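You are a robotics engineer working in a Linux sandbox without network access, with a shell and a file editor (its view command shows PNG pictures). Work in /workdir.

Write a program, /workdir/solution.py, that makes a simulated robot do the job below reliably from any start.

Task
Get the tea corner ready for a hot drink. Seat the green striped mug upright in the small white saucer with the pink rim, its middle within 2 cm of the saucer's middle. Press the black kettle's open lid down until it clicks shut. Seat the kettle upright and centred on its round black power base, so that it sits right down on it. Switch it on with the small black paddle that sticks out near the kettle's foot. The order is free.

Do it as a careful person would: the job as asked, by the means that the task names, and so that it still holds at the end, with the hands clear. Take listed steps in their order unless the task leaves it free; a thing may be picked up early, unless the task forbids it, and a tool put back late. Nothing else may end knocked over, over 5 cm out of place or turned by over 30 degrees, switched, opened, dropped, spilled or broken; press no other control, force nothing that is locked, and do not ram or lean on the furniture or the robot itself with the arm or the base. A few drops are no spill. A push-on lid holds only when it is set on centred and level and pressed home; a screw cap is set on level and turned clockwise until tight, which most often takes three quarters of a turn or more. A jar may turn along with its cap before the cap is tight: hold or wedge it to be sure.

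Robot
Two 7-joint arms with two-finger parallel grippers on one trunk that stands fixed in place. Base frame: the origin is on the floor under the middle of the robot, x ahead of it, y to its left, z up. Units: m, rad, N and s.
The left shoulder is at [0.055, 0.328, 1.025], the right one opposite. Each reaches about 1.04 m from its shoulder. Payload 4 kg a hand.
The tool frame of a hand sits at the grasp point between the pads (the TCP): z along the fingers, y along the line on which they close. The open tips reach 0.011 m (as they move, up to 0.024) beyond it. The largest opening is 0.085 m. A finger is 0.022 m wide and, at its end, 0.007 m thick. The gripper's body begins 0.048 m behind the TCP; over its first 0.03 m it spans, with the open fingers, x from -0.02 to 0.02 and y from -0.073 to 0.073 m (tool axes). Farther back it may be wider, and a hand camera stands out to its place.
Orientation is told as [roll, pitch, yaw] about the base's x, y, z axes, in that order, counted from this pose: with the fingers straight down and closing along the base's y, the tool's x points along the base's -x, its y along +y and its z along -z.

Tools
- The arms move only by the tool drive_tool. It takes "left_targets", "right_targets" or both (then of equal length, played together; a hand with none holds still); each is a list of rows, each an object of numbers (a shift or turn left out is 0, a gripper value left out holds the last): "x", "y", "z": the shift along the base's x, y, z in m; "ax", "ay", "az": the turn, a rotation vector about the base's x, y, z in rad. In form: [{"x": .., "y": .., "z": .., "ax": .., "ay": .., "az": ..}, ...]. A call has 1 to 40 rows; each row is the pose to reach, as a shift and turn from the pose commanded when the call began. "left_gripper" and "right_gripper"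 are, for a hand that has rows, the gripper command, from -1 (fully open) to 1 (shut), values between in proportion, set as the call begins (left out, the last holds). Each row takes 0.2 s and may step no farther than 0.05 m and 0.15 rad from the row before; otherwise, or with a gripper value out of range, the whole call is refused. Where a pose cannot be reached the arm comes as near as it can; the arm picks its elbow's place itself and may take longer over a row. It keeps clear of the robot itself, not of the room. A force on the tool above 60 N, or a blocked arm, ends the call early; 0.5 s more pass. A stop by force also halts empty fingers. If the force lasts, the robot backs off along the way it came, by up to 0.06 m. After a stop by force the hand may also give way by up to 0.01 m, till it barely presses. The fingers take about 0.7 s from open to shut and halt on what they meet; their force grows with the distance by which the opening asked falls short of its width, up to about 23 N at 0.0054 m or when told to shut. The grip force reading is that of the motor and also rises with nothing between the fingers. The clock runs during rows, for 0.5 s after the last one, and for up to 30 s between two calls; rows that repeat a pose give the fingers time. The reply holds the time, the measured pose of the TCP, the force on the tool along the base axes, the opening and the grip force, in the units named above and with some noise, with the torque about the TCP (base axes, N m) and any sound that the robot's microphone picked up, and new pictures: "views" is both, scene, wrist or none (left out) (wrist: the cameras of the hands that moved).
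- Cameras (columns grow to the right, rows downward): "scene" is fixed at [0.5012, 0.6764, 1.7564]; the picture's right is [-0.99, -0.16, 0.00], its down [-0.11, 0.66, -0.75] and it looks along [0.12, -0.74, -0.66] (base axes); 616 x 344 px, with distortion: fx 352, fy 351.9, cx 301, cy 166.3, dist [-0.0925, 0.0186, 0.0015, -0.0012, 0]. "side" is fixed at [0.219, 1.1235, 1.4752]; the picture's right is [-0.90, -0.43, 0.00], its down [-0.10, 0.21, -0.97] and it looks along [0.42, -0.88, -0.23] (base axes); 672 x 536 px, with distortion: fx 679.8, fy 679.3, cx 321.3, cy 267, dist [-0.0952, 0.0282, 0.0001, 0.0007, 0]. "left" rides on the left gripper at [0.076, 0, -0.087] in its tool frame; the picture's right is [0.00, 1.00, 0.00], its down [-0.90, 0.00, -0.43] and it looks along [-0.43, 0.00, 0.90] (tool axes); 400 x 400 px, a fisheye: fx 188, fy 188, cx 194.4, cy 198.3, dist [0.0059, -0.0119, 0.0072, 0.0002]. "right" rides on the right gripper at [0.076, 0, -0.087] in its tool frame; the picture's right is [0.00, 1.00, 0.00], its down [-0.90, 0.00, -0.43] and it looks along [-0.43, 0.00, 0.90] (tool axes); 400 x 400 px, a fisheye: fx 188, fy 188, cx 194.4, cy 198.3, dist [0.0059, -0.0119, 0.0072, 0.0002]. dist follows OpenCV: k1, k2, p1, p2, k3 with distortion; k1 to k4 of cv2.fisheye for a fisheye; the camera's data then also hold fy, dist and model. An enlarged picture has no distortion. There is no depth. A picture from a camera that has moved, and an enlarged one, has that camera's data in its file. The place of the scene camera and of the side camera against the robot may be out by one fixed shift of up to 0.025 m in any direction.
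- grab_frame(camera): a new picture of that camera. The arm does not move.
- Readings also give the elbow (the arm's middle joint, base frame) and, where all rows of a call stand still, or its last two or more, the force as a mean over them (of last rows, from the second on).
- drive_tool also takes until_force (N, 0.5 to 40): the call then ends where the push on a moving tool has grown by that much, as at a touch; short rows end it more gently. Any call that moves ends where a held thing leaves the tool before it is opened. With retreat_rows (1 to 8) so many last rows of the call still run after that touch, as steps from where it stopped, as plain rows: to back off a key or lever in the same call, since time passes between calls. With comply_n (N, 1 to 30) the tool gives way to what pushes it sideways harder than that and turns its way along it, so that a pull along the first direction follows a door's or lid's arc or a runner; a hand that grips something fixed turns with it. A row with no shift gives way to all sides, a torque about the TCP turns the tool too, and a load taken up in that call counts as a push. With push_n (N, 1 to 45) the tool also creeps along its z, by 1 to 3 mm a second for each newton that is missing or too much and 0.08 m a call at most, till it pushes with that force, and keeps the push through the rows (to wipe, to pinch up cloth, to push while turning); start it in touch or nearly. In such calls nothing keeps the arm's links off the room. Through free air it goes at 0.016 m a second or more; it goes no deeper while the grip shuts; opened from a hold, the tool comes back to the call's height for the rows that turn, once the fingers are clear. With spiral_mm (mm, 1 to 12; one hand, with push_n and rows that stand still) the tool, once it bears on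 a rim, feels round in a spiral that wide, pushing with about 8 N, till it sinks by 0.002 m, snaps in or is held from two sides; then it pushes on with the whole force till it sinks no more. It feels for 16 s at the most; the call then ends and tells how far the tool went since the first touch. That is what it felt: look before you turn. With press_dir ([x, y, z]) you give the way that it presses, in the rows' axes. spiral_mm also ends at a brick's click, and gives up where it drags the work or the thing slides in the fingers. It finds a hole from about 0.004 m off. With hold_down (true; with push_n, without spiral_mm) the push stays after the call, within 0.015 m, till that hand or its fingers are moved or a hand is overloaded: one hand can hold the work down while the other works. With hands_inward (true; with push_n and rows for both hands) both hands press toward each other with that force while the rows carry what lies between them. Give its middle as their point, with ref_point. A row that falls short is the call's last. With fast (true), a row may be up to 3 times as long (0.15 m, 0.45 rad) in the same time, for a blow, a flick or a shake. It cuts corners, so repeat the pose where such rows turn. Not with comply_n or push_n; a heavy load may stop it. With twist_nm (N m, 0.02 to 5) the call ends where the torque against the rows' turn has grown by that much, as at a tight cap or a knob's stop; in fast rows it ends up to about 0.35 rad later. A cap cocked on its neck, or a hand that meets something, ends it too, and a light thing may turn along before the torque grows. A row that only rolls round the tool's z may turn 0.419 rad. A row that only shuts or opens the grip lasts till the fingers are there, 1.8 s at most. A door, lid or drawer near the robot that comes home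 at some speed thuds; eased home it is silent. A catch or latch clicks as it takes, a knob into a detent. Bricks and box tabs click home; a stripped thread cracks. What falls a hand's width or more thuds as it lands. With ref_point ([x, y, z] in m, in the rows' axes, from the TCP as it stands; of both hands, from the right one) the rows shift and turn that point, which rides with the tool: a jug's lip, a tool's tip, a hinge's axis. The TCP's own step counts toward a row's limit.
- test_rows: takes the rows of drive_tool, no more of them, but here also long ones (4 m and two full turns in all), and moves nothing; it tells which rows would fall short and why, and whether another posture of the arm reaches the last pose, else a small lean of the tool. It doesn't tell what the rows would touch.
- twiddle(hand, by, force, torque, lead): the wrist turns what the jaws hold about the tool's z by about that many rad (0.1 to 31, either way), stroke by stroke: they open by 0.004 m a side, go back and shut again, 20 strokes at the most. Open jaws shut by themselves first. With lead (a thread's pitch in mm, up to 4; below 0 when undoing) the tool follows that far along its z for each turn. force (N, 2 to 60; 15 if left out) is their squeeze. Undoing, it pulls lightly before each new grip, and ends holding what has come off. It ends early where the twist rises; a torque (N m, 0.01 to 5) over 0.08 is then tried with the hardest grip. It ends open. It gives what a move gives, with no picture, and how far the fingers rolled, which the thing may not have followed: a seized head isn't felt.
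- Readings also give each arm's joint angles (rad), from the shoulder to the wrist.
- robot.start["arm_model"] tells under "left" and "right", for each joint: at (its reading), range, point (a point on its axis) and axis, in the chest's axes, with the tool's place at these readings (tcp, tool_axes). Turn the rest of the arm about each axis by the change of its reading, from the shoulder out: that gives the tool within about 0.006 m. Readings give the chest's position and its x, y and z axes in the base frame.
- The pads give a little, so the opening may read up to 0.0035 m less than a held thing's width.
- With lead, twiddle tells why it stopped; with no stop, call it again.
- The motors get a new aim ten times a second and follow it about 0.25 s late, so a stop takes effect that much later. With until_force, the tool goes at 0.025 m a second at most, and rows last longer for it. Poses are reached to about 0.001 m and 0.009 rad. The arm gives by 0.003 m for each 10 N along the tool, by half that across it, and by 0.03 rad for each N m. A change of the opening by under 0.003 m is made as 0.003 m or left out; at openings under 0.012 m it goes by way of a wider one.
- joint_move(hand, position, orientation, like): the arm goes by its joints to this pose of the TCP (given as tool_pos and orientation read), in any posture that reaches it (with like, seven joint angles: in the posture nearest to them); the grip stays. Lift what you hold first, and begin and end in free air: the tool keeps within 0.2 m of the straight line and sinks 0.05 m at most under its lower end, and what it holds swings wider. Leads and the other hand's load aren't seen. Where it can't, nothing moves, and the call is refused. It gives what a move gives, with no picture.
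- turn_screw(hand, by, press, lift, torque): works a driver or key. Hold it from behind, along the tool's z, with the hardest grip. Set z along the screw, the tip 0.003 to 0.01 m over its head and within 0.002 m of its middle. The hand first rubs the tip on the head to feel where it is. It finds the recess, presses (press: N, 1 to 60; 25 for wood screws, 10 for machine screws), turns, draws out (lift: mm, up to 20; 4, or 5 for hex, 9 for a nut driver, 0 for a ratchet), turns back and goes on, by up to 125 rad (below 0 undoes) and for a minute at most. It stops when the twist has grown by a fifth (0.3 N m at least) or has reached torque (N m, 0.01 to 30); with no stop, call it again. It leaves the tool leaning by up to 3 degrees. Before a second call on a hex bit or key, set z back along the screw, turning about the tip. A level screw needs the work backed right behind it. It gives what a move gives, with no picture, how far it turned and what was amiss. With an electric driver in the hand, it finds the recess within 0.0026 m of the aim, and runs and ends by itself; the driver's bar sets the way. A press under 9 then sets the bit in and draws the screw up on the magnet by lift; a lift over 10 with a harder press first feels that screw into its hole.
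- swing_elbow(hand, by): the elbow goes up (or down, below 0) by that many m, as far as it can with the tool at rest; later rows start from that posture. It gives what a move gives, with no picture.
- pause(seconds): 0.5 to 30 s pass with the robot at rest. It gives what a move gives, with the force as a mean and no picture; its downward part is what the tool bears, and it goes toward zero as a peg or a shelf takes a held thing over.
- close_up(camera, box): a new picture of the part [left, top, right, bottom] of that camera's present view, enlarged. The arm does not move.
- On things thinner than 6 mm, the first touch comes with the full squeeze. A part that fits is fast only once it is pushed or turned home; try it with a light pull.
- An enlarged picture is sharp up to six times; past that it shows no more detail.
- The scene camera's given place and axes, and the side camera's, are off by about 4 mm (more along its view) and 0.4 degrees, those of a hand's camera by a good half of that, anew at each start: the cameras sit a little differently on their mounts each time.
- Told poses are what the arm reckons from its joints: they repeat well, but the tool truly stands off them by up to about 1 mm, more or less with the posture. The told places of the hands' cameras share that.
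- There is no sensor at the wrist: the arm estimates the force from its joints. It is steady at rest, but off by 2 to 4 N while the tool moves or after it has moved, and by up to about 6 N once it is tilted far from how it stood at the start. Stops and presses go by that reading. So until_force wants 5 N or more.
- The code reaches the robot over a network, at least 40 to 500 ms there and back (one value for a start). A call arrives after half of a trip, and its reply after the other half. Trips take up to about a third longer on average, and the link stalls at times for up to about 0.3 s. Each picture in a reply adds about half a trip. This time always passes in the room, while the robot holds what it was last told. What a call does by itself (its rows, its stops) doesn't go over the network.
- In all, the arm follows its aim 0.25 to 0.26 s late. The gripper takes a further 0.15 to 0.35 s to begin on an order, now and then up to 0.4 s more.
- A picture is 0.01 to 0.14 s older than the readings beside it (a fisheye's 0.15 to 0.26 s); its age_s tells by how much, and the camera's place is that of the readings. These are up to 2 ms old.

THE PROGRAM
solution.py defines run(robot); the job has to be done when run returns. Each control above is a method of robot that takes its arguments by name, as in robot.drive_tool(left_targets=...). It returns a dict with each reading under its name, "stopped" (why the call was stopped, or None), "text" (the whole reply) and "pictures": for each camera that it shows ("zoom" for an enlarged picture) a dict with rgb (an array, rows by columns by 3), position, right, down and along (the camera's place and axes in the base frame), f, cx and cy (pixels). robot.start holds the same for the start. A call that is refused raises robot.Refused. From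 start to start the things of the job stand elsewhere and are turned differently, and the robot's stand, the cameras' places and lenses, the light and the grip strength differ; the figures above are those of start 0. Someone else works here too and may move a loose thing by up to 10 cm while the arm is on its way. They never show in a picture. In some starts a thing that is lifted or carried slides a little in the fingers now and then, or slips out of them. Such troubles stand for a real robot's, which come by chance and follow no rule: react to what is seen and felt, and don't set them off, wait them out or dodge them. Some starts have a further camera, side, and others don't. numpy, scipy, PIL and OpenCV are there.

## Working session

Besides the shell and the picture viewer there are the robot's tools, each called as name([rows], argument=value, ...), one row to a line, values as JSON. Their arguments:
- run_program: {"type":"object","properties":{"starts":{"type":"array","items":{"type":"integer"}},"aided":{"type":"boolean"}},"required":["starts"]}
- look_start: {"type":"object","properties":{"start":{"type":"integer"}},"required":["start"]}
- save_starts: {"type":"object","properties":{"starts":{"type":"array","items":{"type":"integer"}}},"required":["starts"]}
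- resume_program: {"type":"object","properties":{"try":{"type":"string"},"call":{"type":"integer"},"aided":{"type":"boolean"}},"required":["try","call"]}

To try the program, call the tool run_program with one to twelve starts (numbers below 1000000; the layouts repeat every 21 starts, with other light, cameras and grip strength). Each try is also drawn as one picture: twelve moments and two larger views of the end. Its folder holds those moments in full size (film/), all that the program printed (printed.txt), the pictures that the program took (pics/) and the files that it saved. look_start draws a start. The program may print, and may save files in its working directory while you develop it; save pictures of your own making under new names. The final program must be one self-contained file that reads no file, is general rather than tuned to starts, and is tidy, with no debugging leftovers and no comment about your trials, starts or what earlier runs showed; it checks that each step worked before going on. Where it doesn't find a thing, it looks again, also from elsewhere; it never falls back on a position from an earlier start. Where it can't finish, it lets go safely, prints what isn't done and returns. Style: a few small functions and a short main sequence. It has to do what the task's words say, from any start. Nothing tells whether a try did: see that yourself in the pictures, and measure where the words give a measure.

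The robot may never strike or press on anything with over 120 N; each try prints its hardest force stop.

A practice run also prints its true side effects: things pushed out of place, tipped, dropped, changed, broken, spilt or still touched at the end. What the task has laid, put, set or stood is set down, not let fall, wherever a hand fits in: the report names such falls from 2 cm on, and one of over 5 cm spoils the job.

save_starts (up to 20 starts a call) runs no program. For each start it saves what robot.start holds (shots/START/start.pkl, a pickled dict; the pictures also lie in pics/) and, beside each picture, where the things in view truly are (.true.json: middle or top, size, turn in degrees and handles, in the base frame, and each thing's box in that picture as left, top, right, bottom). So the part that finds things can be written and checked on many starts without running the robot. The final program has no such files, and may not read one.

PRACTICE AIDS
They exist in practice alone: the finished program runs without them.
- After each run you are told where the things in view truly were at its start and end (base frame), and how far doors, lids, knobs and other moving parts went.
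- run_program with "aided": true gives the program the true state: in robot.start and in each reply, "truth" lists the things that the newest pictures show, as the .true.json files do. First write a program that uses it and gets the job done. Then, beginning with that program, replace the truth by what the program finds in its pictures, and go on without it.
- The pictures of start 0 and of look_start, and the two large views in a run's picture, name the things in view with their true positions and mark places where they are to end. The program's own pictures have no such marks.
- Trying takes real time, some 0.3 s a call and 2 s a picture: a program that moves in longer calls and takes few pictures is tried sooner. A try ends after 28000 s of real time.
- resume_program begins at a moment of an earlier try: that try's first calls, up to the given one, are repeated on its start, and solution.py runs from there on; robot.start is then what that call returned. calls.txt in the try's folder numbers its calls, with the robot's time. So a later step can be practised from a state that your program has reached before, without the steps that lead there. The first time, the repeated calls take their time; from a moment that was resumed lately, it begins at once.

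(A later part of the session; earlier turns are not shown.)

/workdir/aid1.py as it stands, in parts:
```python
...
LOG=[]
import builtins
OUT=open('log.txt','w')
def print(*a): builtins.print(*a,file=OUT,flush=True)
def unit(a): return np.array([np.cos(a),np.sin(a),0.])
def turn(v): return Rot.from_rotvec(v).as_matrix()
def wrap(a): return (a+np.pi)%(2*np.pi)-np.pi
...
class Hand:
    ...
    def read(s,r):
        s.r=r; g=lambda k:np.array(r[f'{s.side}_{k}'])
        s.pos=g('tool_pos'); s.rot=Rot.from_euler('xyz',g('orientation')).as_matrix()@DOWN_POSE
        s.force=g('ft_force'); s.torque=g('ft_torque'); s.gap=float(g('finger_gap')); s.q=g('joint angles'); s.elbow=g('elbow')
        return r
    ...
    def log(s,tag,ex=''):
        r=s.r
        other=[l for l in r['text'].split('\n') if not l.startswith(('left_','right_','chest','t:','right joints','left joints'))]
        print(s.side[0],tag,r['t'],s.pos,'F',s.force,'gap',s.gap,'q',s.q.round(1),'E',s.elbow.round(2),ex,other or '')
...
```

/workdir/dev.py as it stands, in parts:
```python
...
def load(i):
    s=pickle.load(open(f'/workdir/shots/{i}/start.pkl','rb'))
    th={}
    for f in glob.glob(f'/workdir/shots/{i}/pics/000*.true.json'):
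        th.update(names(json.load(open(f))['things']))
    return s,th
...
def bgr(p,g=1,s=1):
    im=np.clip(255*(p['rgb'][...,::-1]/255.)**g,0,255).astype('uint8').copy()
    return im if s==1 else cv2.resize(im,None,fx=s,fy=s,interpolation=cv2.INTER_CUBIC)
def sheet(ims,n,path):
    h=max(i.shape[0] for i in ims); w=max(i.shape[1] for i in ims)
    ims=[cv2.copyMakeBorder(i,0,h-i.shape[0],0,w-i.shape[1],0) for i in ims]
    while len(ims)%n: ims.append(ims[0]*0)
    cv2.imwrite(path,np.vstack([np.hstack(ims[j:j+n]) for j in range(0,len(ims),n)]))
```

```bash
cd /workdir; d=$(ls -d runs/* | tail -1); cut -c1-240 $d/printed.txt
```

```text
l flip 3.5 [0.3737 0.3351 1.1297] F [-0.2  1.   0.7] gap 0.0852 q [-2.  -0.1 -1.9  1.6 -0.1  1.6  0.1] E [0.06 0.3  1.44] miss 0.0004 
l survey 5.7 [0.3196 0.2601 1.2206] F [ 1.6  4.1 -1. ] gap 0.0852 q [-2.2  0.7 -3.   2.   0.6  1.2 -0.6] E [-0.1   0.53  1.36] miss 0.0007 
r flip 9.9 [ 0.3736 -0.3362  1.1291] F [ 1.5  0.5 -0.5] gap 0.0852 q [ 0.7 -0.   0.7  1.6  0.   1.6  0.1] E [ 0.06 -0.34  1.45] miss 0.0006 
r survey 11.9 [ 0.3189 -0.2595  1.2193] F [ 2.2 -0.1  0.9] gap 0.0852 q [ 0.7 -0.6  0.   2.   0.4  1.1 -0.5] E [-0.14 -0.49  1.36] miss 0.0014 
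r lidpre 15.0 [ 0.5189 -0.0379  1.2752] F [ 1.4 -1.6  0.9] gap 0.0 q [ 0.7  0.   0.1  1.4  0.2  1.  -0.3] E [ 0.08 -0.32  1.44] miss 0.0012 
r lid0 16.6 [ 0.575  -0.0546  1.2564] F [ 1.1 -0.7 -0.4] gap 0.0 q [ 0.6  0.1  0.1  1.3  0.1  0.9 -0.2] E [ 0.11 -0.3   1.44] miss 0.0010 
r lid1 22.0 [ 0.6816 -0.0726  1.222 ] F [ 1.1 -0.8  0.5] gap 0.0 q [ 0.5  0.3  0.2  1.2 -0.1  0.9  0.1] E [ 0.19 -0.27  1.42] miss 0.0005 
r press 25.1 [ 0.6822 -0.0717  1.2051] F [ 4.1 -0.2 11.6] gap 0.0 q [ 0.5  0.3  0.2  1.3 -0.1  0.7  0.1] E [ 0.18 -0.27  1.42] miss 0.0127 ['heard: click']
r up 27.2 [ 0.5173 -0.0387  1.2622] F [1.5 0.1 0.5] gap 0.0 q [ 0.8  0.   0.1  1.4  0.2  1.  -0.3] E [ 0.08 -0.32  1.45] miss 0.0123 
   K lid [ 0.6856 -0.068   0.9445] yaw 170.0 lean(u,v) [0. 0.] lid -0.0 sw 0.0 off [ 0.0036  0.381  -0.0175]
side 1
r wpre 32.6 [ 0.5507 -0.1431  1.0898] F [ 1.4 -0.9  1.4] gap 0.0852 q [ 2.1 -1.1  1.7  1.8 -0.4  0.7  2.4] E [ 0.27 -0.64  1.22] miss 0.0010 
   K wpre [ 0.6856 -0.068   0.9445] yaw 170.0 lean(u,v) [0. 0.] lid -0.0 sw 0.0 off [ 0.0036  0.381  -0.0175]
r in 38.0 [ 0.5692 -0.048   1.0702] F [ 0.8 -0.4  0.9] gap 0.0852 q [ 2.3 -1.2  1.7  1.8 -0.4  0.4  2.4] E [ 0.34 -0.6   1.2 ] miss 0.0013 
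r grip 40.9 [ 0.5677 -0.0476  1.0698] F [-1.3 -1.5  1.3] gap 0.048 q [ 2.3 -1.2  1.7  1.8 -0.4  0.5  2.4] E [ 0.34 -0.59  1.2 ]  
   K shut [ 0.6853 -0.0686  0.9475] yaw 169.5 lean(u,v) [-2.1  0.4] lid -0.0 sw 0.0 off [ 0.0033  0.3804 -0.0145]
r lift 44.4 [ 0.5696 -0.0481  1.1103] F [  0.8  -0.8 -13. ] gap 0.048 q [ 2.3 -1.1  1.7  1.8 -0.4  0.5  2.4] E [ 0.32 -0.58  1.23] miss 0.0020 
   K lift [ 0.6892 -0.0676  0.9901] yaw 169.8 lean(u,v) [-3.4 -0. ] lid -0.0 sw 0.0 off [0.0072 0.3814 0.0281]
r carry 49.5 [ 0.5737 -0.4116  1.1112] F [  1.9  -0.7 -13.3] gap 0.0476 q [ 1.8 -1.1  1.8  1.4 -0.3  1.2  2.3] E [ 0.16 -0.7   1.21] miss 0.0007 
l obs 53.6 [ 0.5562 -0.1773  1.1808] F [ 2.5  3.4 -3.3] gap 0.0852 q [-0.1  0.6 -1.1  1.5  0.3  0.2  0.3] E [0.3  0.35 1.37] miss 0.0016 
   K hover [ 0.6823 -0.4489  0.9855] yaw 160.0 lean(u,v) [0. 0.] lid -0.0 sw 0.0 off [0.0003 0.0001 0.0235]
r carry2 55.6 [ 0.5729 -0.4115  1.0999] F [  1.2  -1.  -13.4] gap 0.0476 q [ 1.8 -1.1  1.8  1.4 -0.3  1.2  2.3] E [ 0.16 -0.7   1.2 ] miss 0.0006 
   K hover2 [ 0.6813 -0.4489  0.9735] yaw 160.0 lean(u,v) [0. 0.] lid -0.0 sw 0.0 off [-0.0007  0.0001  0.0115]
r carry3 57.2 [ 0.5741 -0.4111  1.0983] F [  1.   -0.8 -13.5] gap 0.0476 q [ 1.8 -1.2  1.8  1.4 -0.3  1.2  2.3] E [ 0.16 -0.7   1.2 ] miss 0.0007 
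r down 59.8 [ 0.5732 -0.411   1.0868] F [ 0.6 -0.6 -6.5] gap 0.0476 q [ 1.8 -1.2  1.8  1.4 -0.3  1.2  2.3] E [ 0.16 -0.7   1.19] miss 0.0135 ["stopped in row 10 (right hand): the force on the tool changed by as much as was asked; the comman
   K down [ 0.6831 -0.4493  0.9617] yaw 160.2 lean(u,v) [-0.8  0.1] lid -0.0 sw 0.0 off [ 0.0011 -0.0003 -0.0003]
r grip 62.9 [ 0.5727 -0.4113  1.0869] F [-0.1 -0.5  1.3] gap 0.0852 q [ 1.8 -1.2  1.8  1.4 -0.3  1.2  2.3] E [ 0.16 -0.7   1.19]  
   K open [ 0.6833 -0.4509  0.9605] yaw 160.0 lean(u,v) [0. 0.] lid -0.0 sw 0.0 off [ 0.0013 -0.0019 -0.0015]
r out 65.8 [ 0.5417 -0.5037  1.1071] F [ 1.6 -0.4  0.5] gap 0.0852 q [ 1.7 -1.2  1.8  1.2 -0.2  1.5  2.3] E [ 0.14 -0.71  1.19] miss 0.0018 
   K seated [ 0.6833 -0.4509  0.9605] yaw 160.0 lean(u,v) [0. 0.] lid -0.0 sw 0.0 off [ 0.0013 -0.0019 -0.0015]
l rest 70.5 [0.3198 0.2599 1.22  ] F [ 1.9  3.4 -1.5] gap 0.0852 q [-2.1  0.7 -3.   2.   0.6  1.2 -0.7] E [-0.09  0.54  1.36] miss 0.0002 
r spre 77.8 [ 0.6057 -0.3035  1.1082] F [1.8 0.5 1.5] gap 0.0 q [ 0.3  0.3 -0.1  1.6  0.7  1.  -1.3] E [ 0.16 -0.31  1.43] miss 0.0006 
r sA 80.2 [ 0.6597 -0.3404  1.0325] F [ 2.2 -1.1  1. ] gap 0.0 q [ 0.2  0.4 -0.   1.6  0.8  0.8 -1.3] E [ 0.23 -0.3   1.41] miss 0.0011 
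r spress 85.6 [ 0.6587 -0.3406  1.0017] F [2.9 0.4 2. ] gap 0.0 q [ 0.2  0.4  0.   1.7  0.9  0.7 -1.4] E [ 0.24 -0.29  1.4 ] miss 0.0097 ['heard: click', "stopped in row 21 (right hand): the force on the tool changed by as much as was asked
   K sdown [ 0.6833 -0.4509  0.9605] yaw 160.0 lean(u,v) [0. 0.] lid -0.0 sw 14.0 off [ 0.0013 -0.0019 -0.0015]
r sA 86.9 [ 0.6585 -0.3405  1.0312] F [ 1.9 -0.7 -0.2] gap 0.0 q [ 0.2  0.4 -0.   1.6  0.8  0.8 -1.3] E [ 0.23 -0.3   1.41] miss 0.0008 
r sB 88.8 [ 0.606  -0.3038  1.1087] F [ 0.3 -1.2  0.4] gap 0.0 q [ 0.3  0.3 -0.1  1.6  0.7  1.  -1.3] E [ 0.16 -0.31  1.43] miss 0.0002 
   K spost [ 0.6833 -0.4509  0.9605] yaw 160.0 lean(u,v) [0. 0.] lid -0.0 sw 14.0 off [ 0.0013 -0.0019 -0.0015]
r rest 92.4 [ 0.32   -0.26    1.2197] F [0.9 0.  0.4] gap 0.0 q [ 0.5 -0.6  0.   2.   0.3  1.1 -0.3] E [-0.16 -0.46  1.36] miss 0.0003 
l mpre 97.5 [0.7059 0.3082 1.0989] F [ 0.2  1.8 -2.6] gap 0.0852 q [-0.5  0.5 -0.9  1.5  0.7  0.7 -0.5] E [0.22 0.43 1.4 ] miss 0.0017 
l min 103.8 [0.7783 0.3045 1.0137] F [2.1 1.2 0.7] gap 0.0852 q [-0.4  0.7 -0.7  1.4  0.9  0.6 -0.6] E [0.3  0.43 1.35] miss 0.0010 
l grip 106.3 [0.7782 0.3046 1.0137] F [2.1 1.4 0.9] gap 0.0756 q [-0.3  0.7 -0.7  1.4  0.9  0.6 -0.6] E [0.3  0.43 1.35]  
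l mlift 107.7 [0.7783 0.3049 1.0482] F [ 1.1  2.7 -3.4] gap 0.0756 q [-0.4  0.7 -0.8  1.3  0.8  0.7 -0.6] E [0.3  0.43 1.36] miss 0.0006 
{'name': 'green mug', 'centre': [0.758, 0.305, 1.027], 'size': [0.117, 0.076, 0.095], 'yaw': 180.0, 'tilt': 0, 'foot_top_z': [0.98, 1.075], 'handles': [[0.71, 0.305, 1.037]]}
l mnear 110.2 [0.7712 0.2191 1.0479] F [ 1.1  1.5 -3.2] gap 0.0756 q [-0.2  0.7 -0.7  1.3  0.9  0.7 -0.7] E [0.31 0.38 1.36] miss 0.0010 
l mover 112.7 [0.7638 0.1094 1.0493] F [ 0.4  2.2 -3.5] gap 0.0752 q [ 0.1  0.7 -0.6  1.2  0.9  0.9 -0.9] E [0.33 0.31 1.35] miss 0.0010 
l mdown 116.0 [0.7643 0.1091 1.0285] F [ 0.5  3.4 -0.4] gap 0.0752 q [ 0.1  0.7 -0.6  1.2  1.   0.8 -0.9] E [0.33 0.31 1.34] miss 0.0242 ["stopped in row 10 (left hand): the force on the tool changed by as much as was asked; the commanded p
{'name': 'green mug', 'centre': [0.744, 0.11, 1.0], 'size': [0.117, 0.076, 0.095], 'yaw': 178.0, 'tilt': 1, 'foot_top_z': [0.951, 1.048], 'handles': [[0.696, 0.112, 1.008]]}
l grip 118.4 [0.7643 0.1091 1.0285] F [ 1.   3.3 -0.2] gap 0.0848 q [ 0.1  0.7 -0.6  1.2  1.   0.8 -0.9] E [0.33 0.31 1.34]  
l mout 120.4 [0.6937 0.1121 1.1124] F [ 0.7  1.1 -0.7] gap 0.0848 q [ 0.1  0.5 -0.7  1.3  0.8  0.9 -0.9] E [0.26 0.32 1.39] miss 0.0010 
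{'name': 'green mug', 'centre': [0.744, 0.11, 1.0], 'size': [0.117, 0.076, 0.095], 'yaw': 178.0, 'tilt': 1, 'foot_top_z': [0.951, 1.048], 'handles': [[0.696, 0.112, 1.008]]} {'name': 'rose saucer', 'centre': [0.761, 0.11, 0.955], 'size': [0
l rest 124.0 [0.3196 0.2588 1.2207] F [ 1.   3.  -1.2] gap 0.0848 q [-0.  -0.7 -0.1  2.  -0.2  1.1  0.2] E [-0.2   0.32  1.36] miss 0.0014 
```

```bash
cd /workdir; python3 - <<'E'
s=open('aid1.py').read()
s=s.replace("LOG=[]\n","LOG=[]\nimport builtins\nOUT=open('log.txt','w')\ndef print(*a): builtins.print(*a,file=OUT,flush=True)\n")
open('aid1.py','w').write(s); open('solution.py','w').write(s)
from dev import *
L=pickle.load(open('runs/006_start0/log.pkl','rb'))
ims=[]
for e in L:
    for p in e['pics']:
        im=bgr(p,.7); 
        if 'model' not in p: print(e['tag'],im.shape,p['f'],p['cx'],p['cy'],(p['along']-e['pics'][0]['along']).round(2))
        im=cv2.resize(im,(300,int(300*im.shape[0]/im.shape[1])))
        cv2.putText(im,e['tag']+e['side'][0],(2,15),0,.5,(0,255,255),1); ims.append(im)
print(len(ims))
sheet(ims,8,'v/a.png')
E
```

```text
lidpre (400, 400, 3) 124.4 133.1 266.6 [0. 0. 0.]
lidpost (400, 400, 3) 124.1 133.8 265.9 [-0. -0. -0.]
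wpre (400, 400, 3) 126.5 128.5 128.5 [ 0. -0. -0.]
hover (400, 400, 3) 276.8 200.9 326.1 [ 0. -0.  0.]
hover2 (400, 400, 3) 276.8 200.9 325.2 [0. 0. 0.]
seated (400, 400, 3) 276.8 200.9 325.2 [0. 0. 0.]
spre (400, 400, 3) 93.2 199.8 199.8 [-0.  0. -0.]
sA (400, 400, 3) 550.1 195.9 61.4 [0. 0. 0.]
sA2 (400, 400, 3) 551.6 199.4 64.7 [-0. -0.  0.]
spost (400, 400, 3) 93.2 199.8 199.8 [0. 0. 0.]
mpre (400, 400, 3) 372.8 198.2 227.6 [-0. -0. -0.]
mnear (400, 400, 3) 164.4 47.2 47.2 [ 0. -0.  0.]
moverH (400, 400, 3) 516.8 529.2 644.7 [0. 0. 0.]
mpost (400, 400, 3) 409.1 201.1 210.6 [-0.  0.  0.]
47
```

View /workdir/v/a.png

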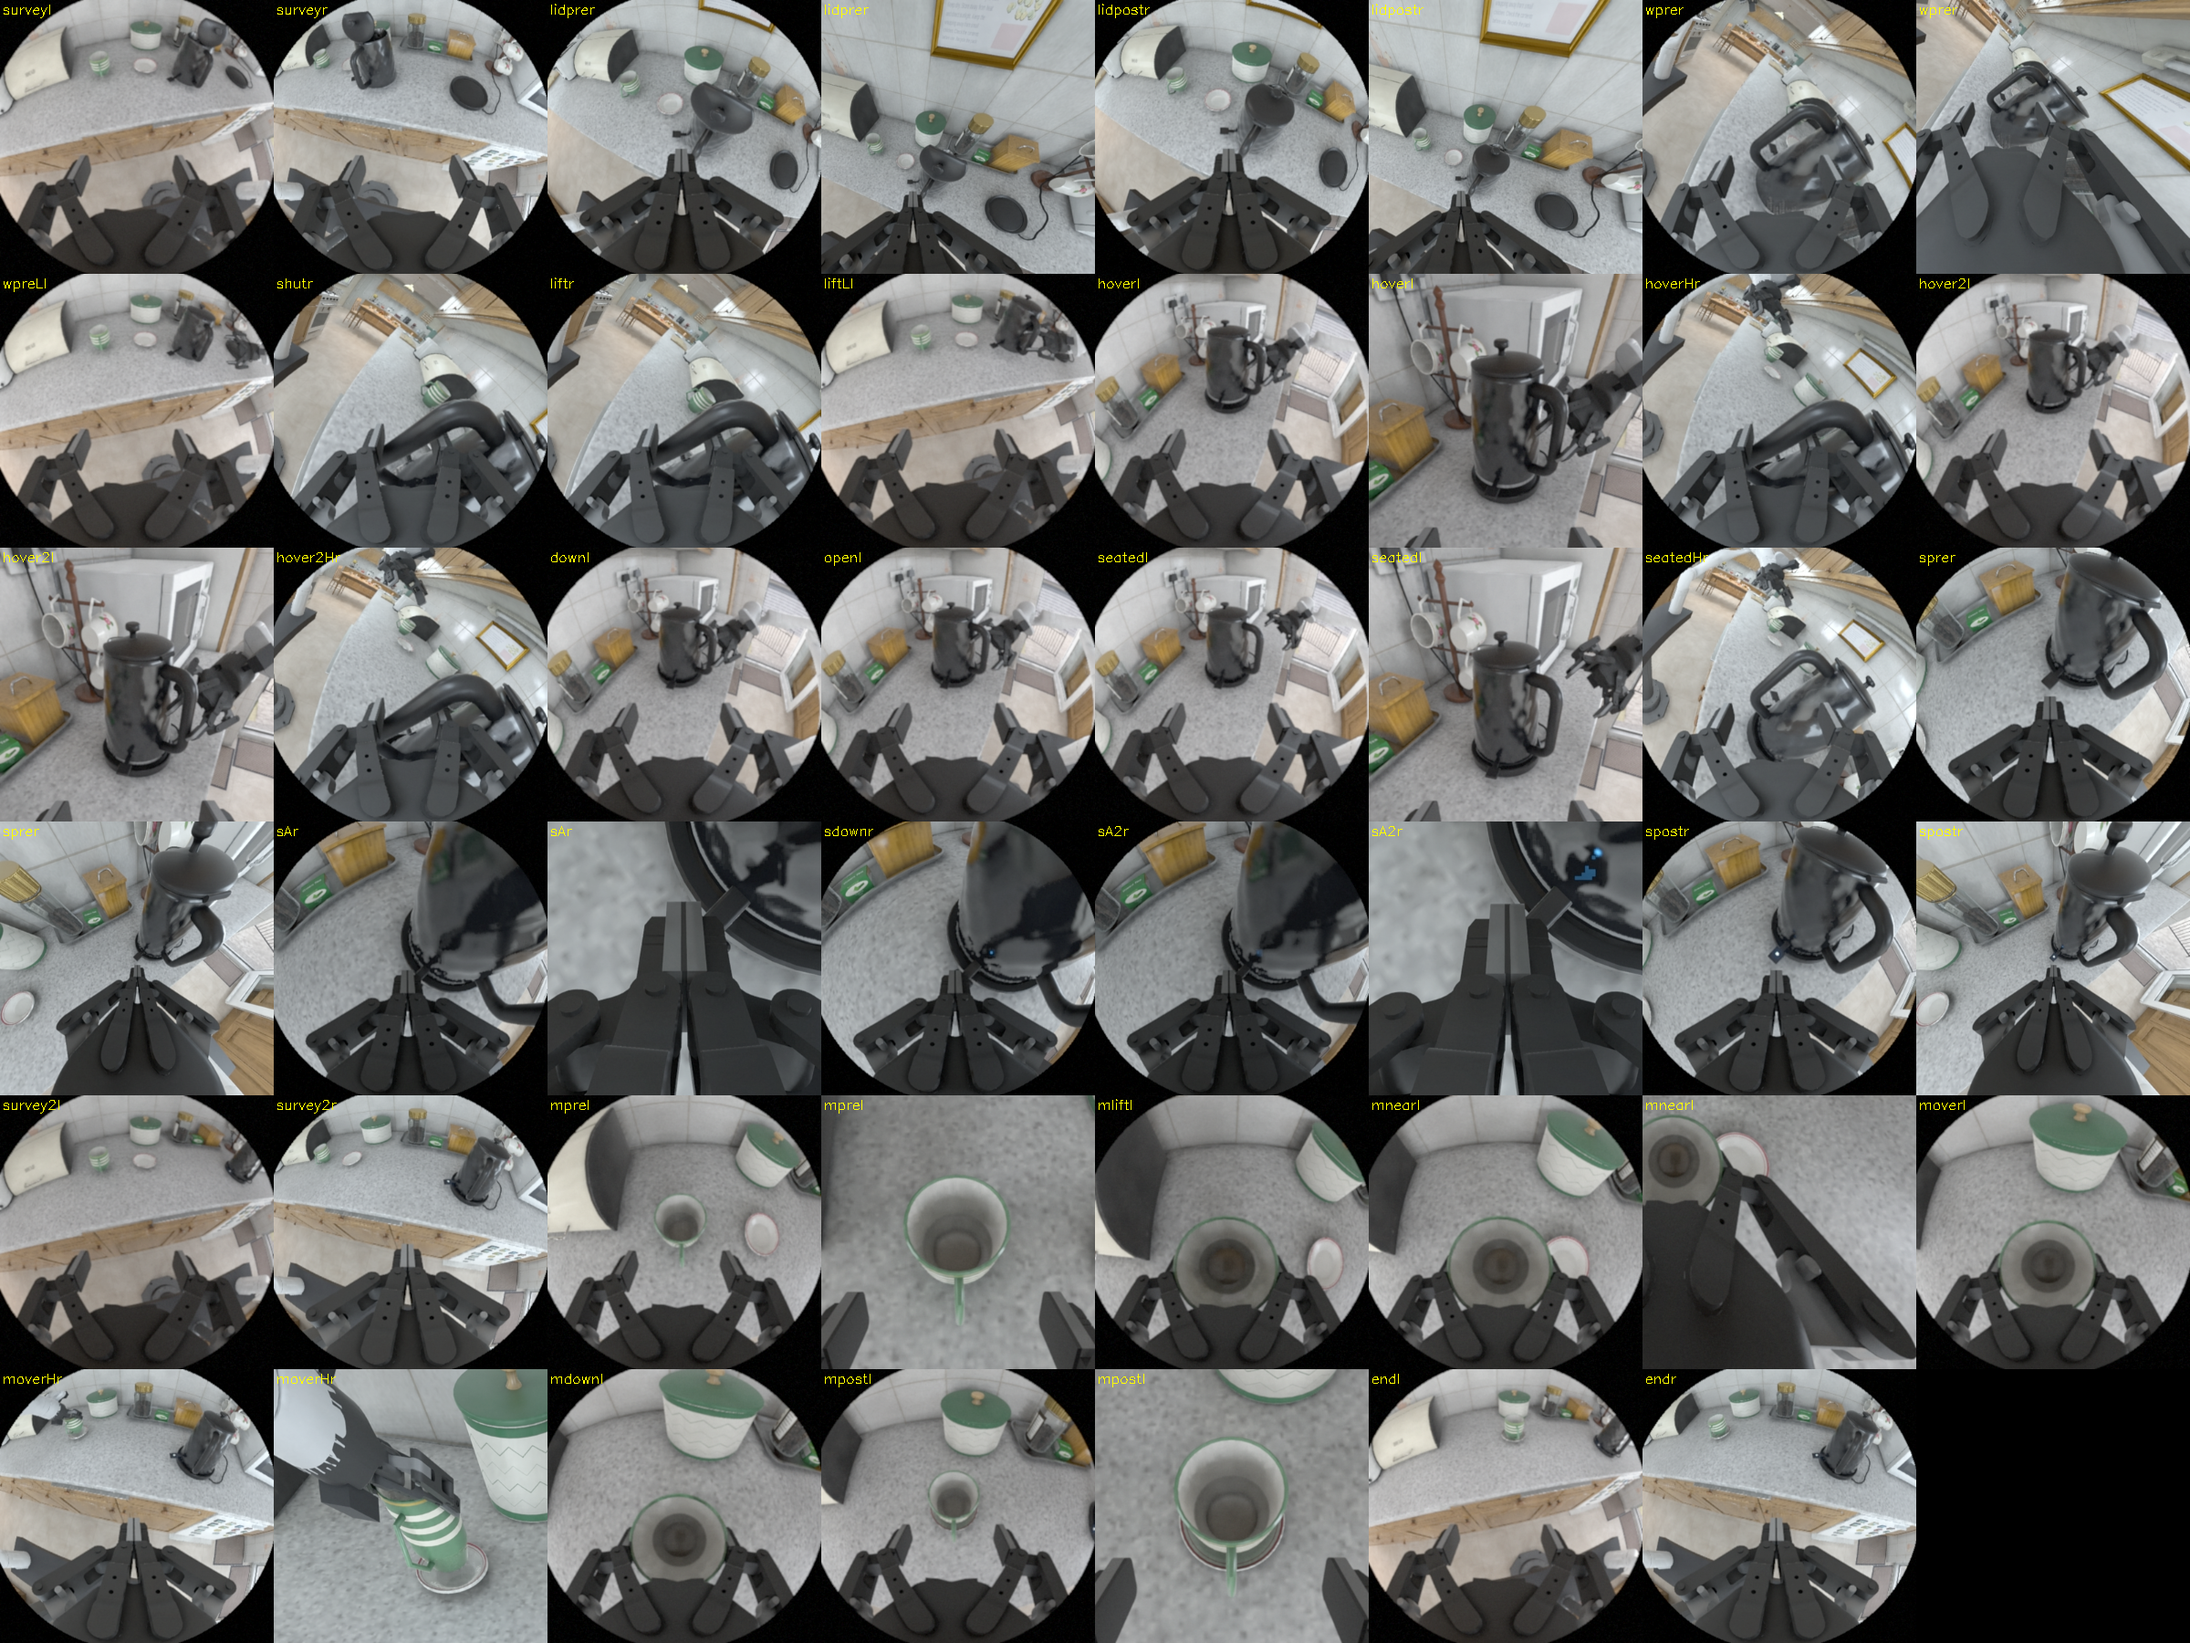

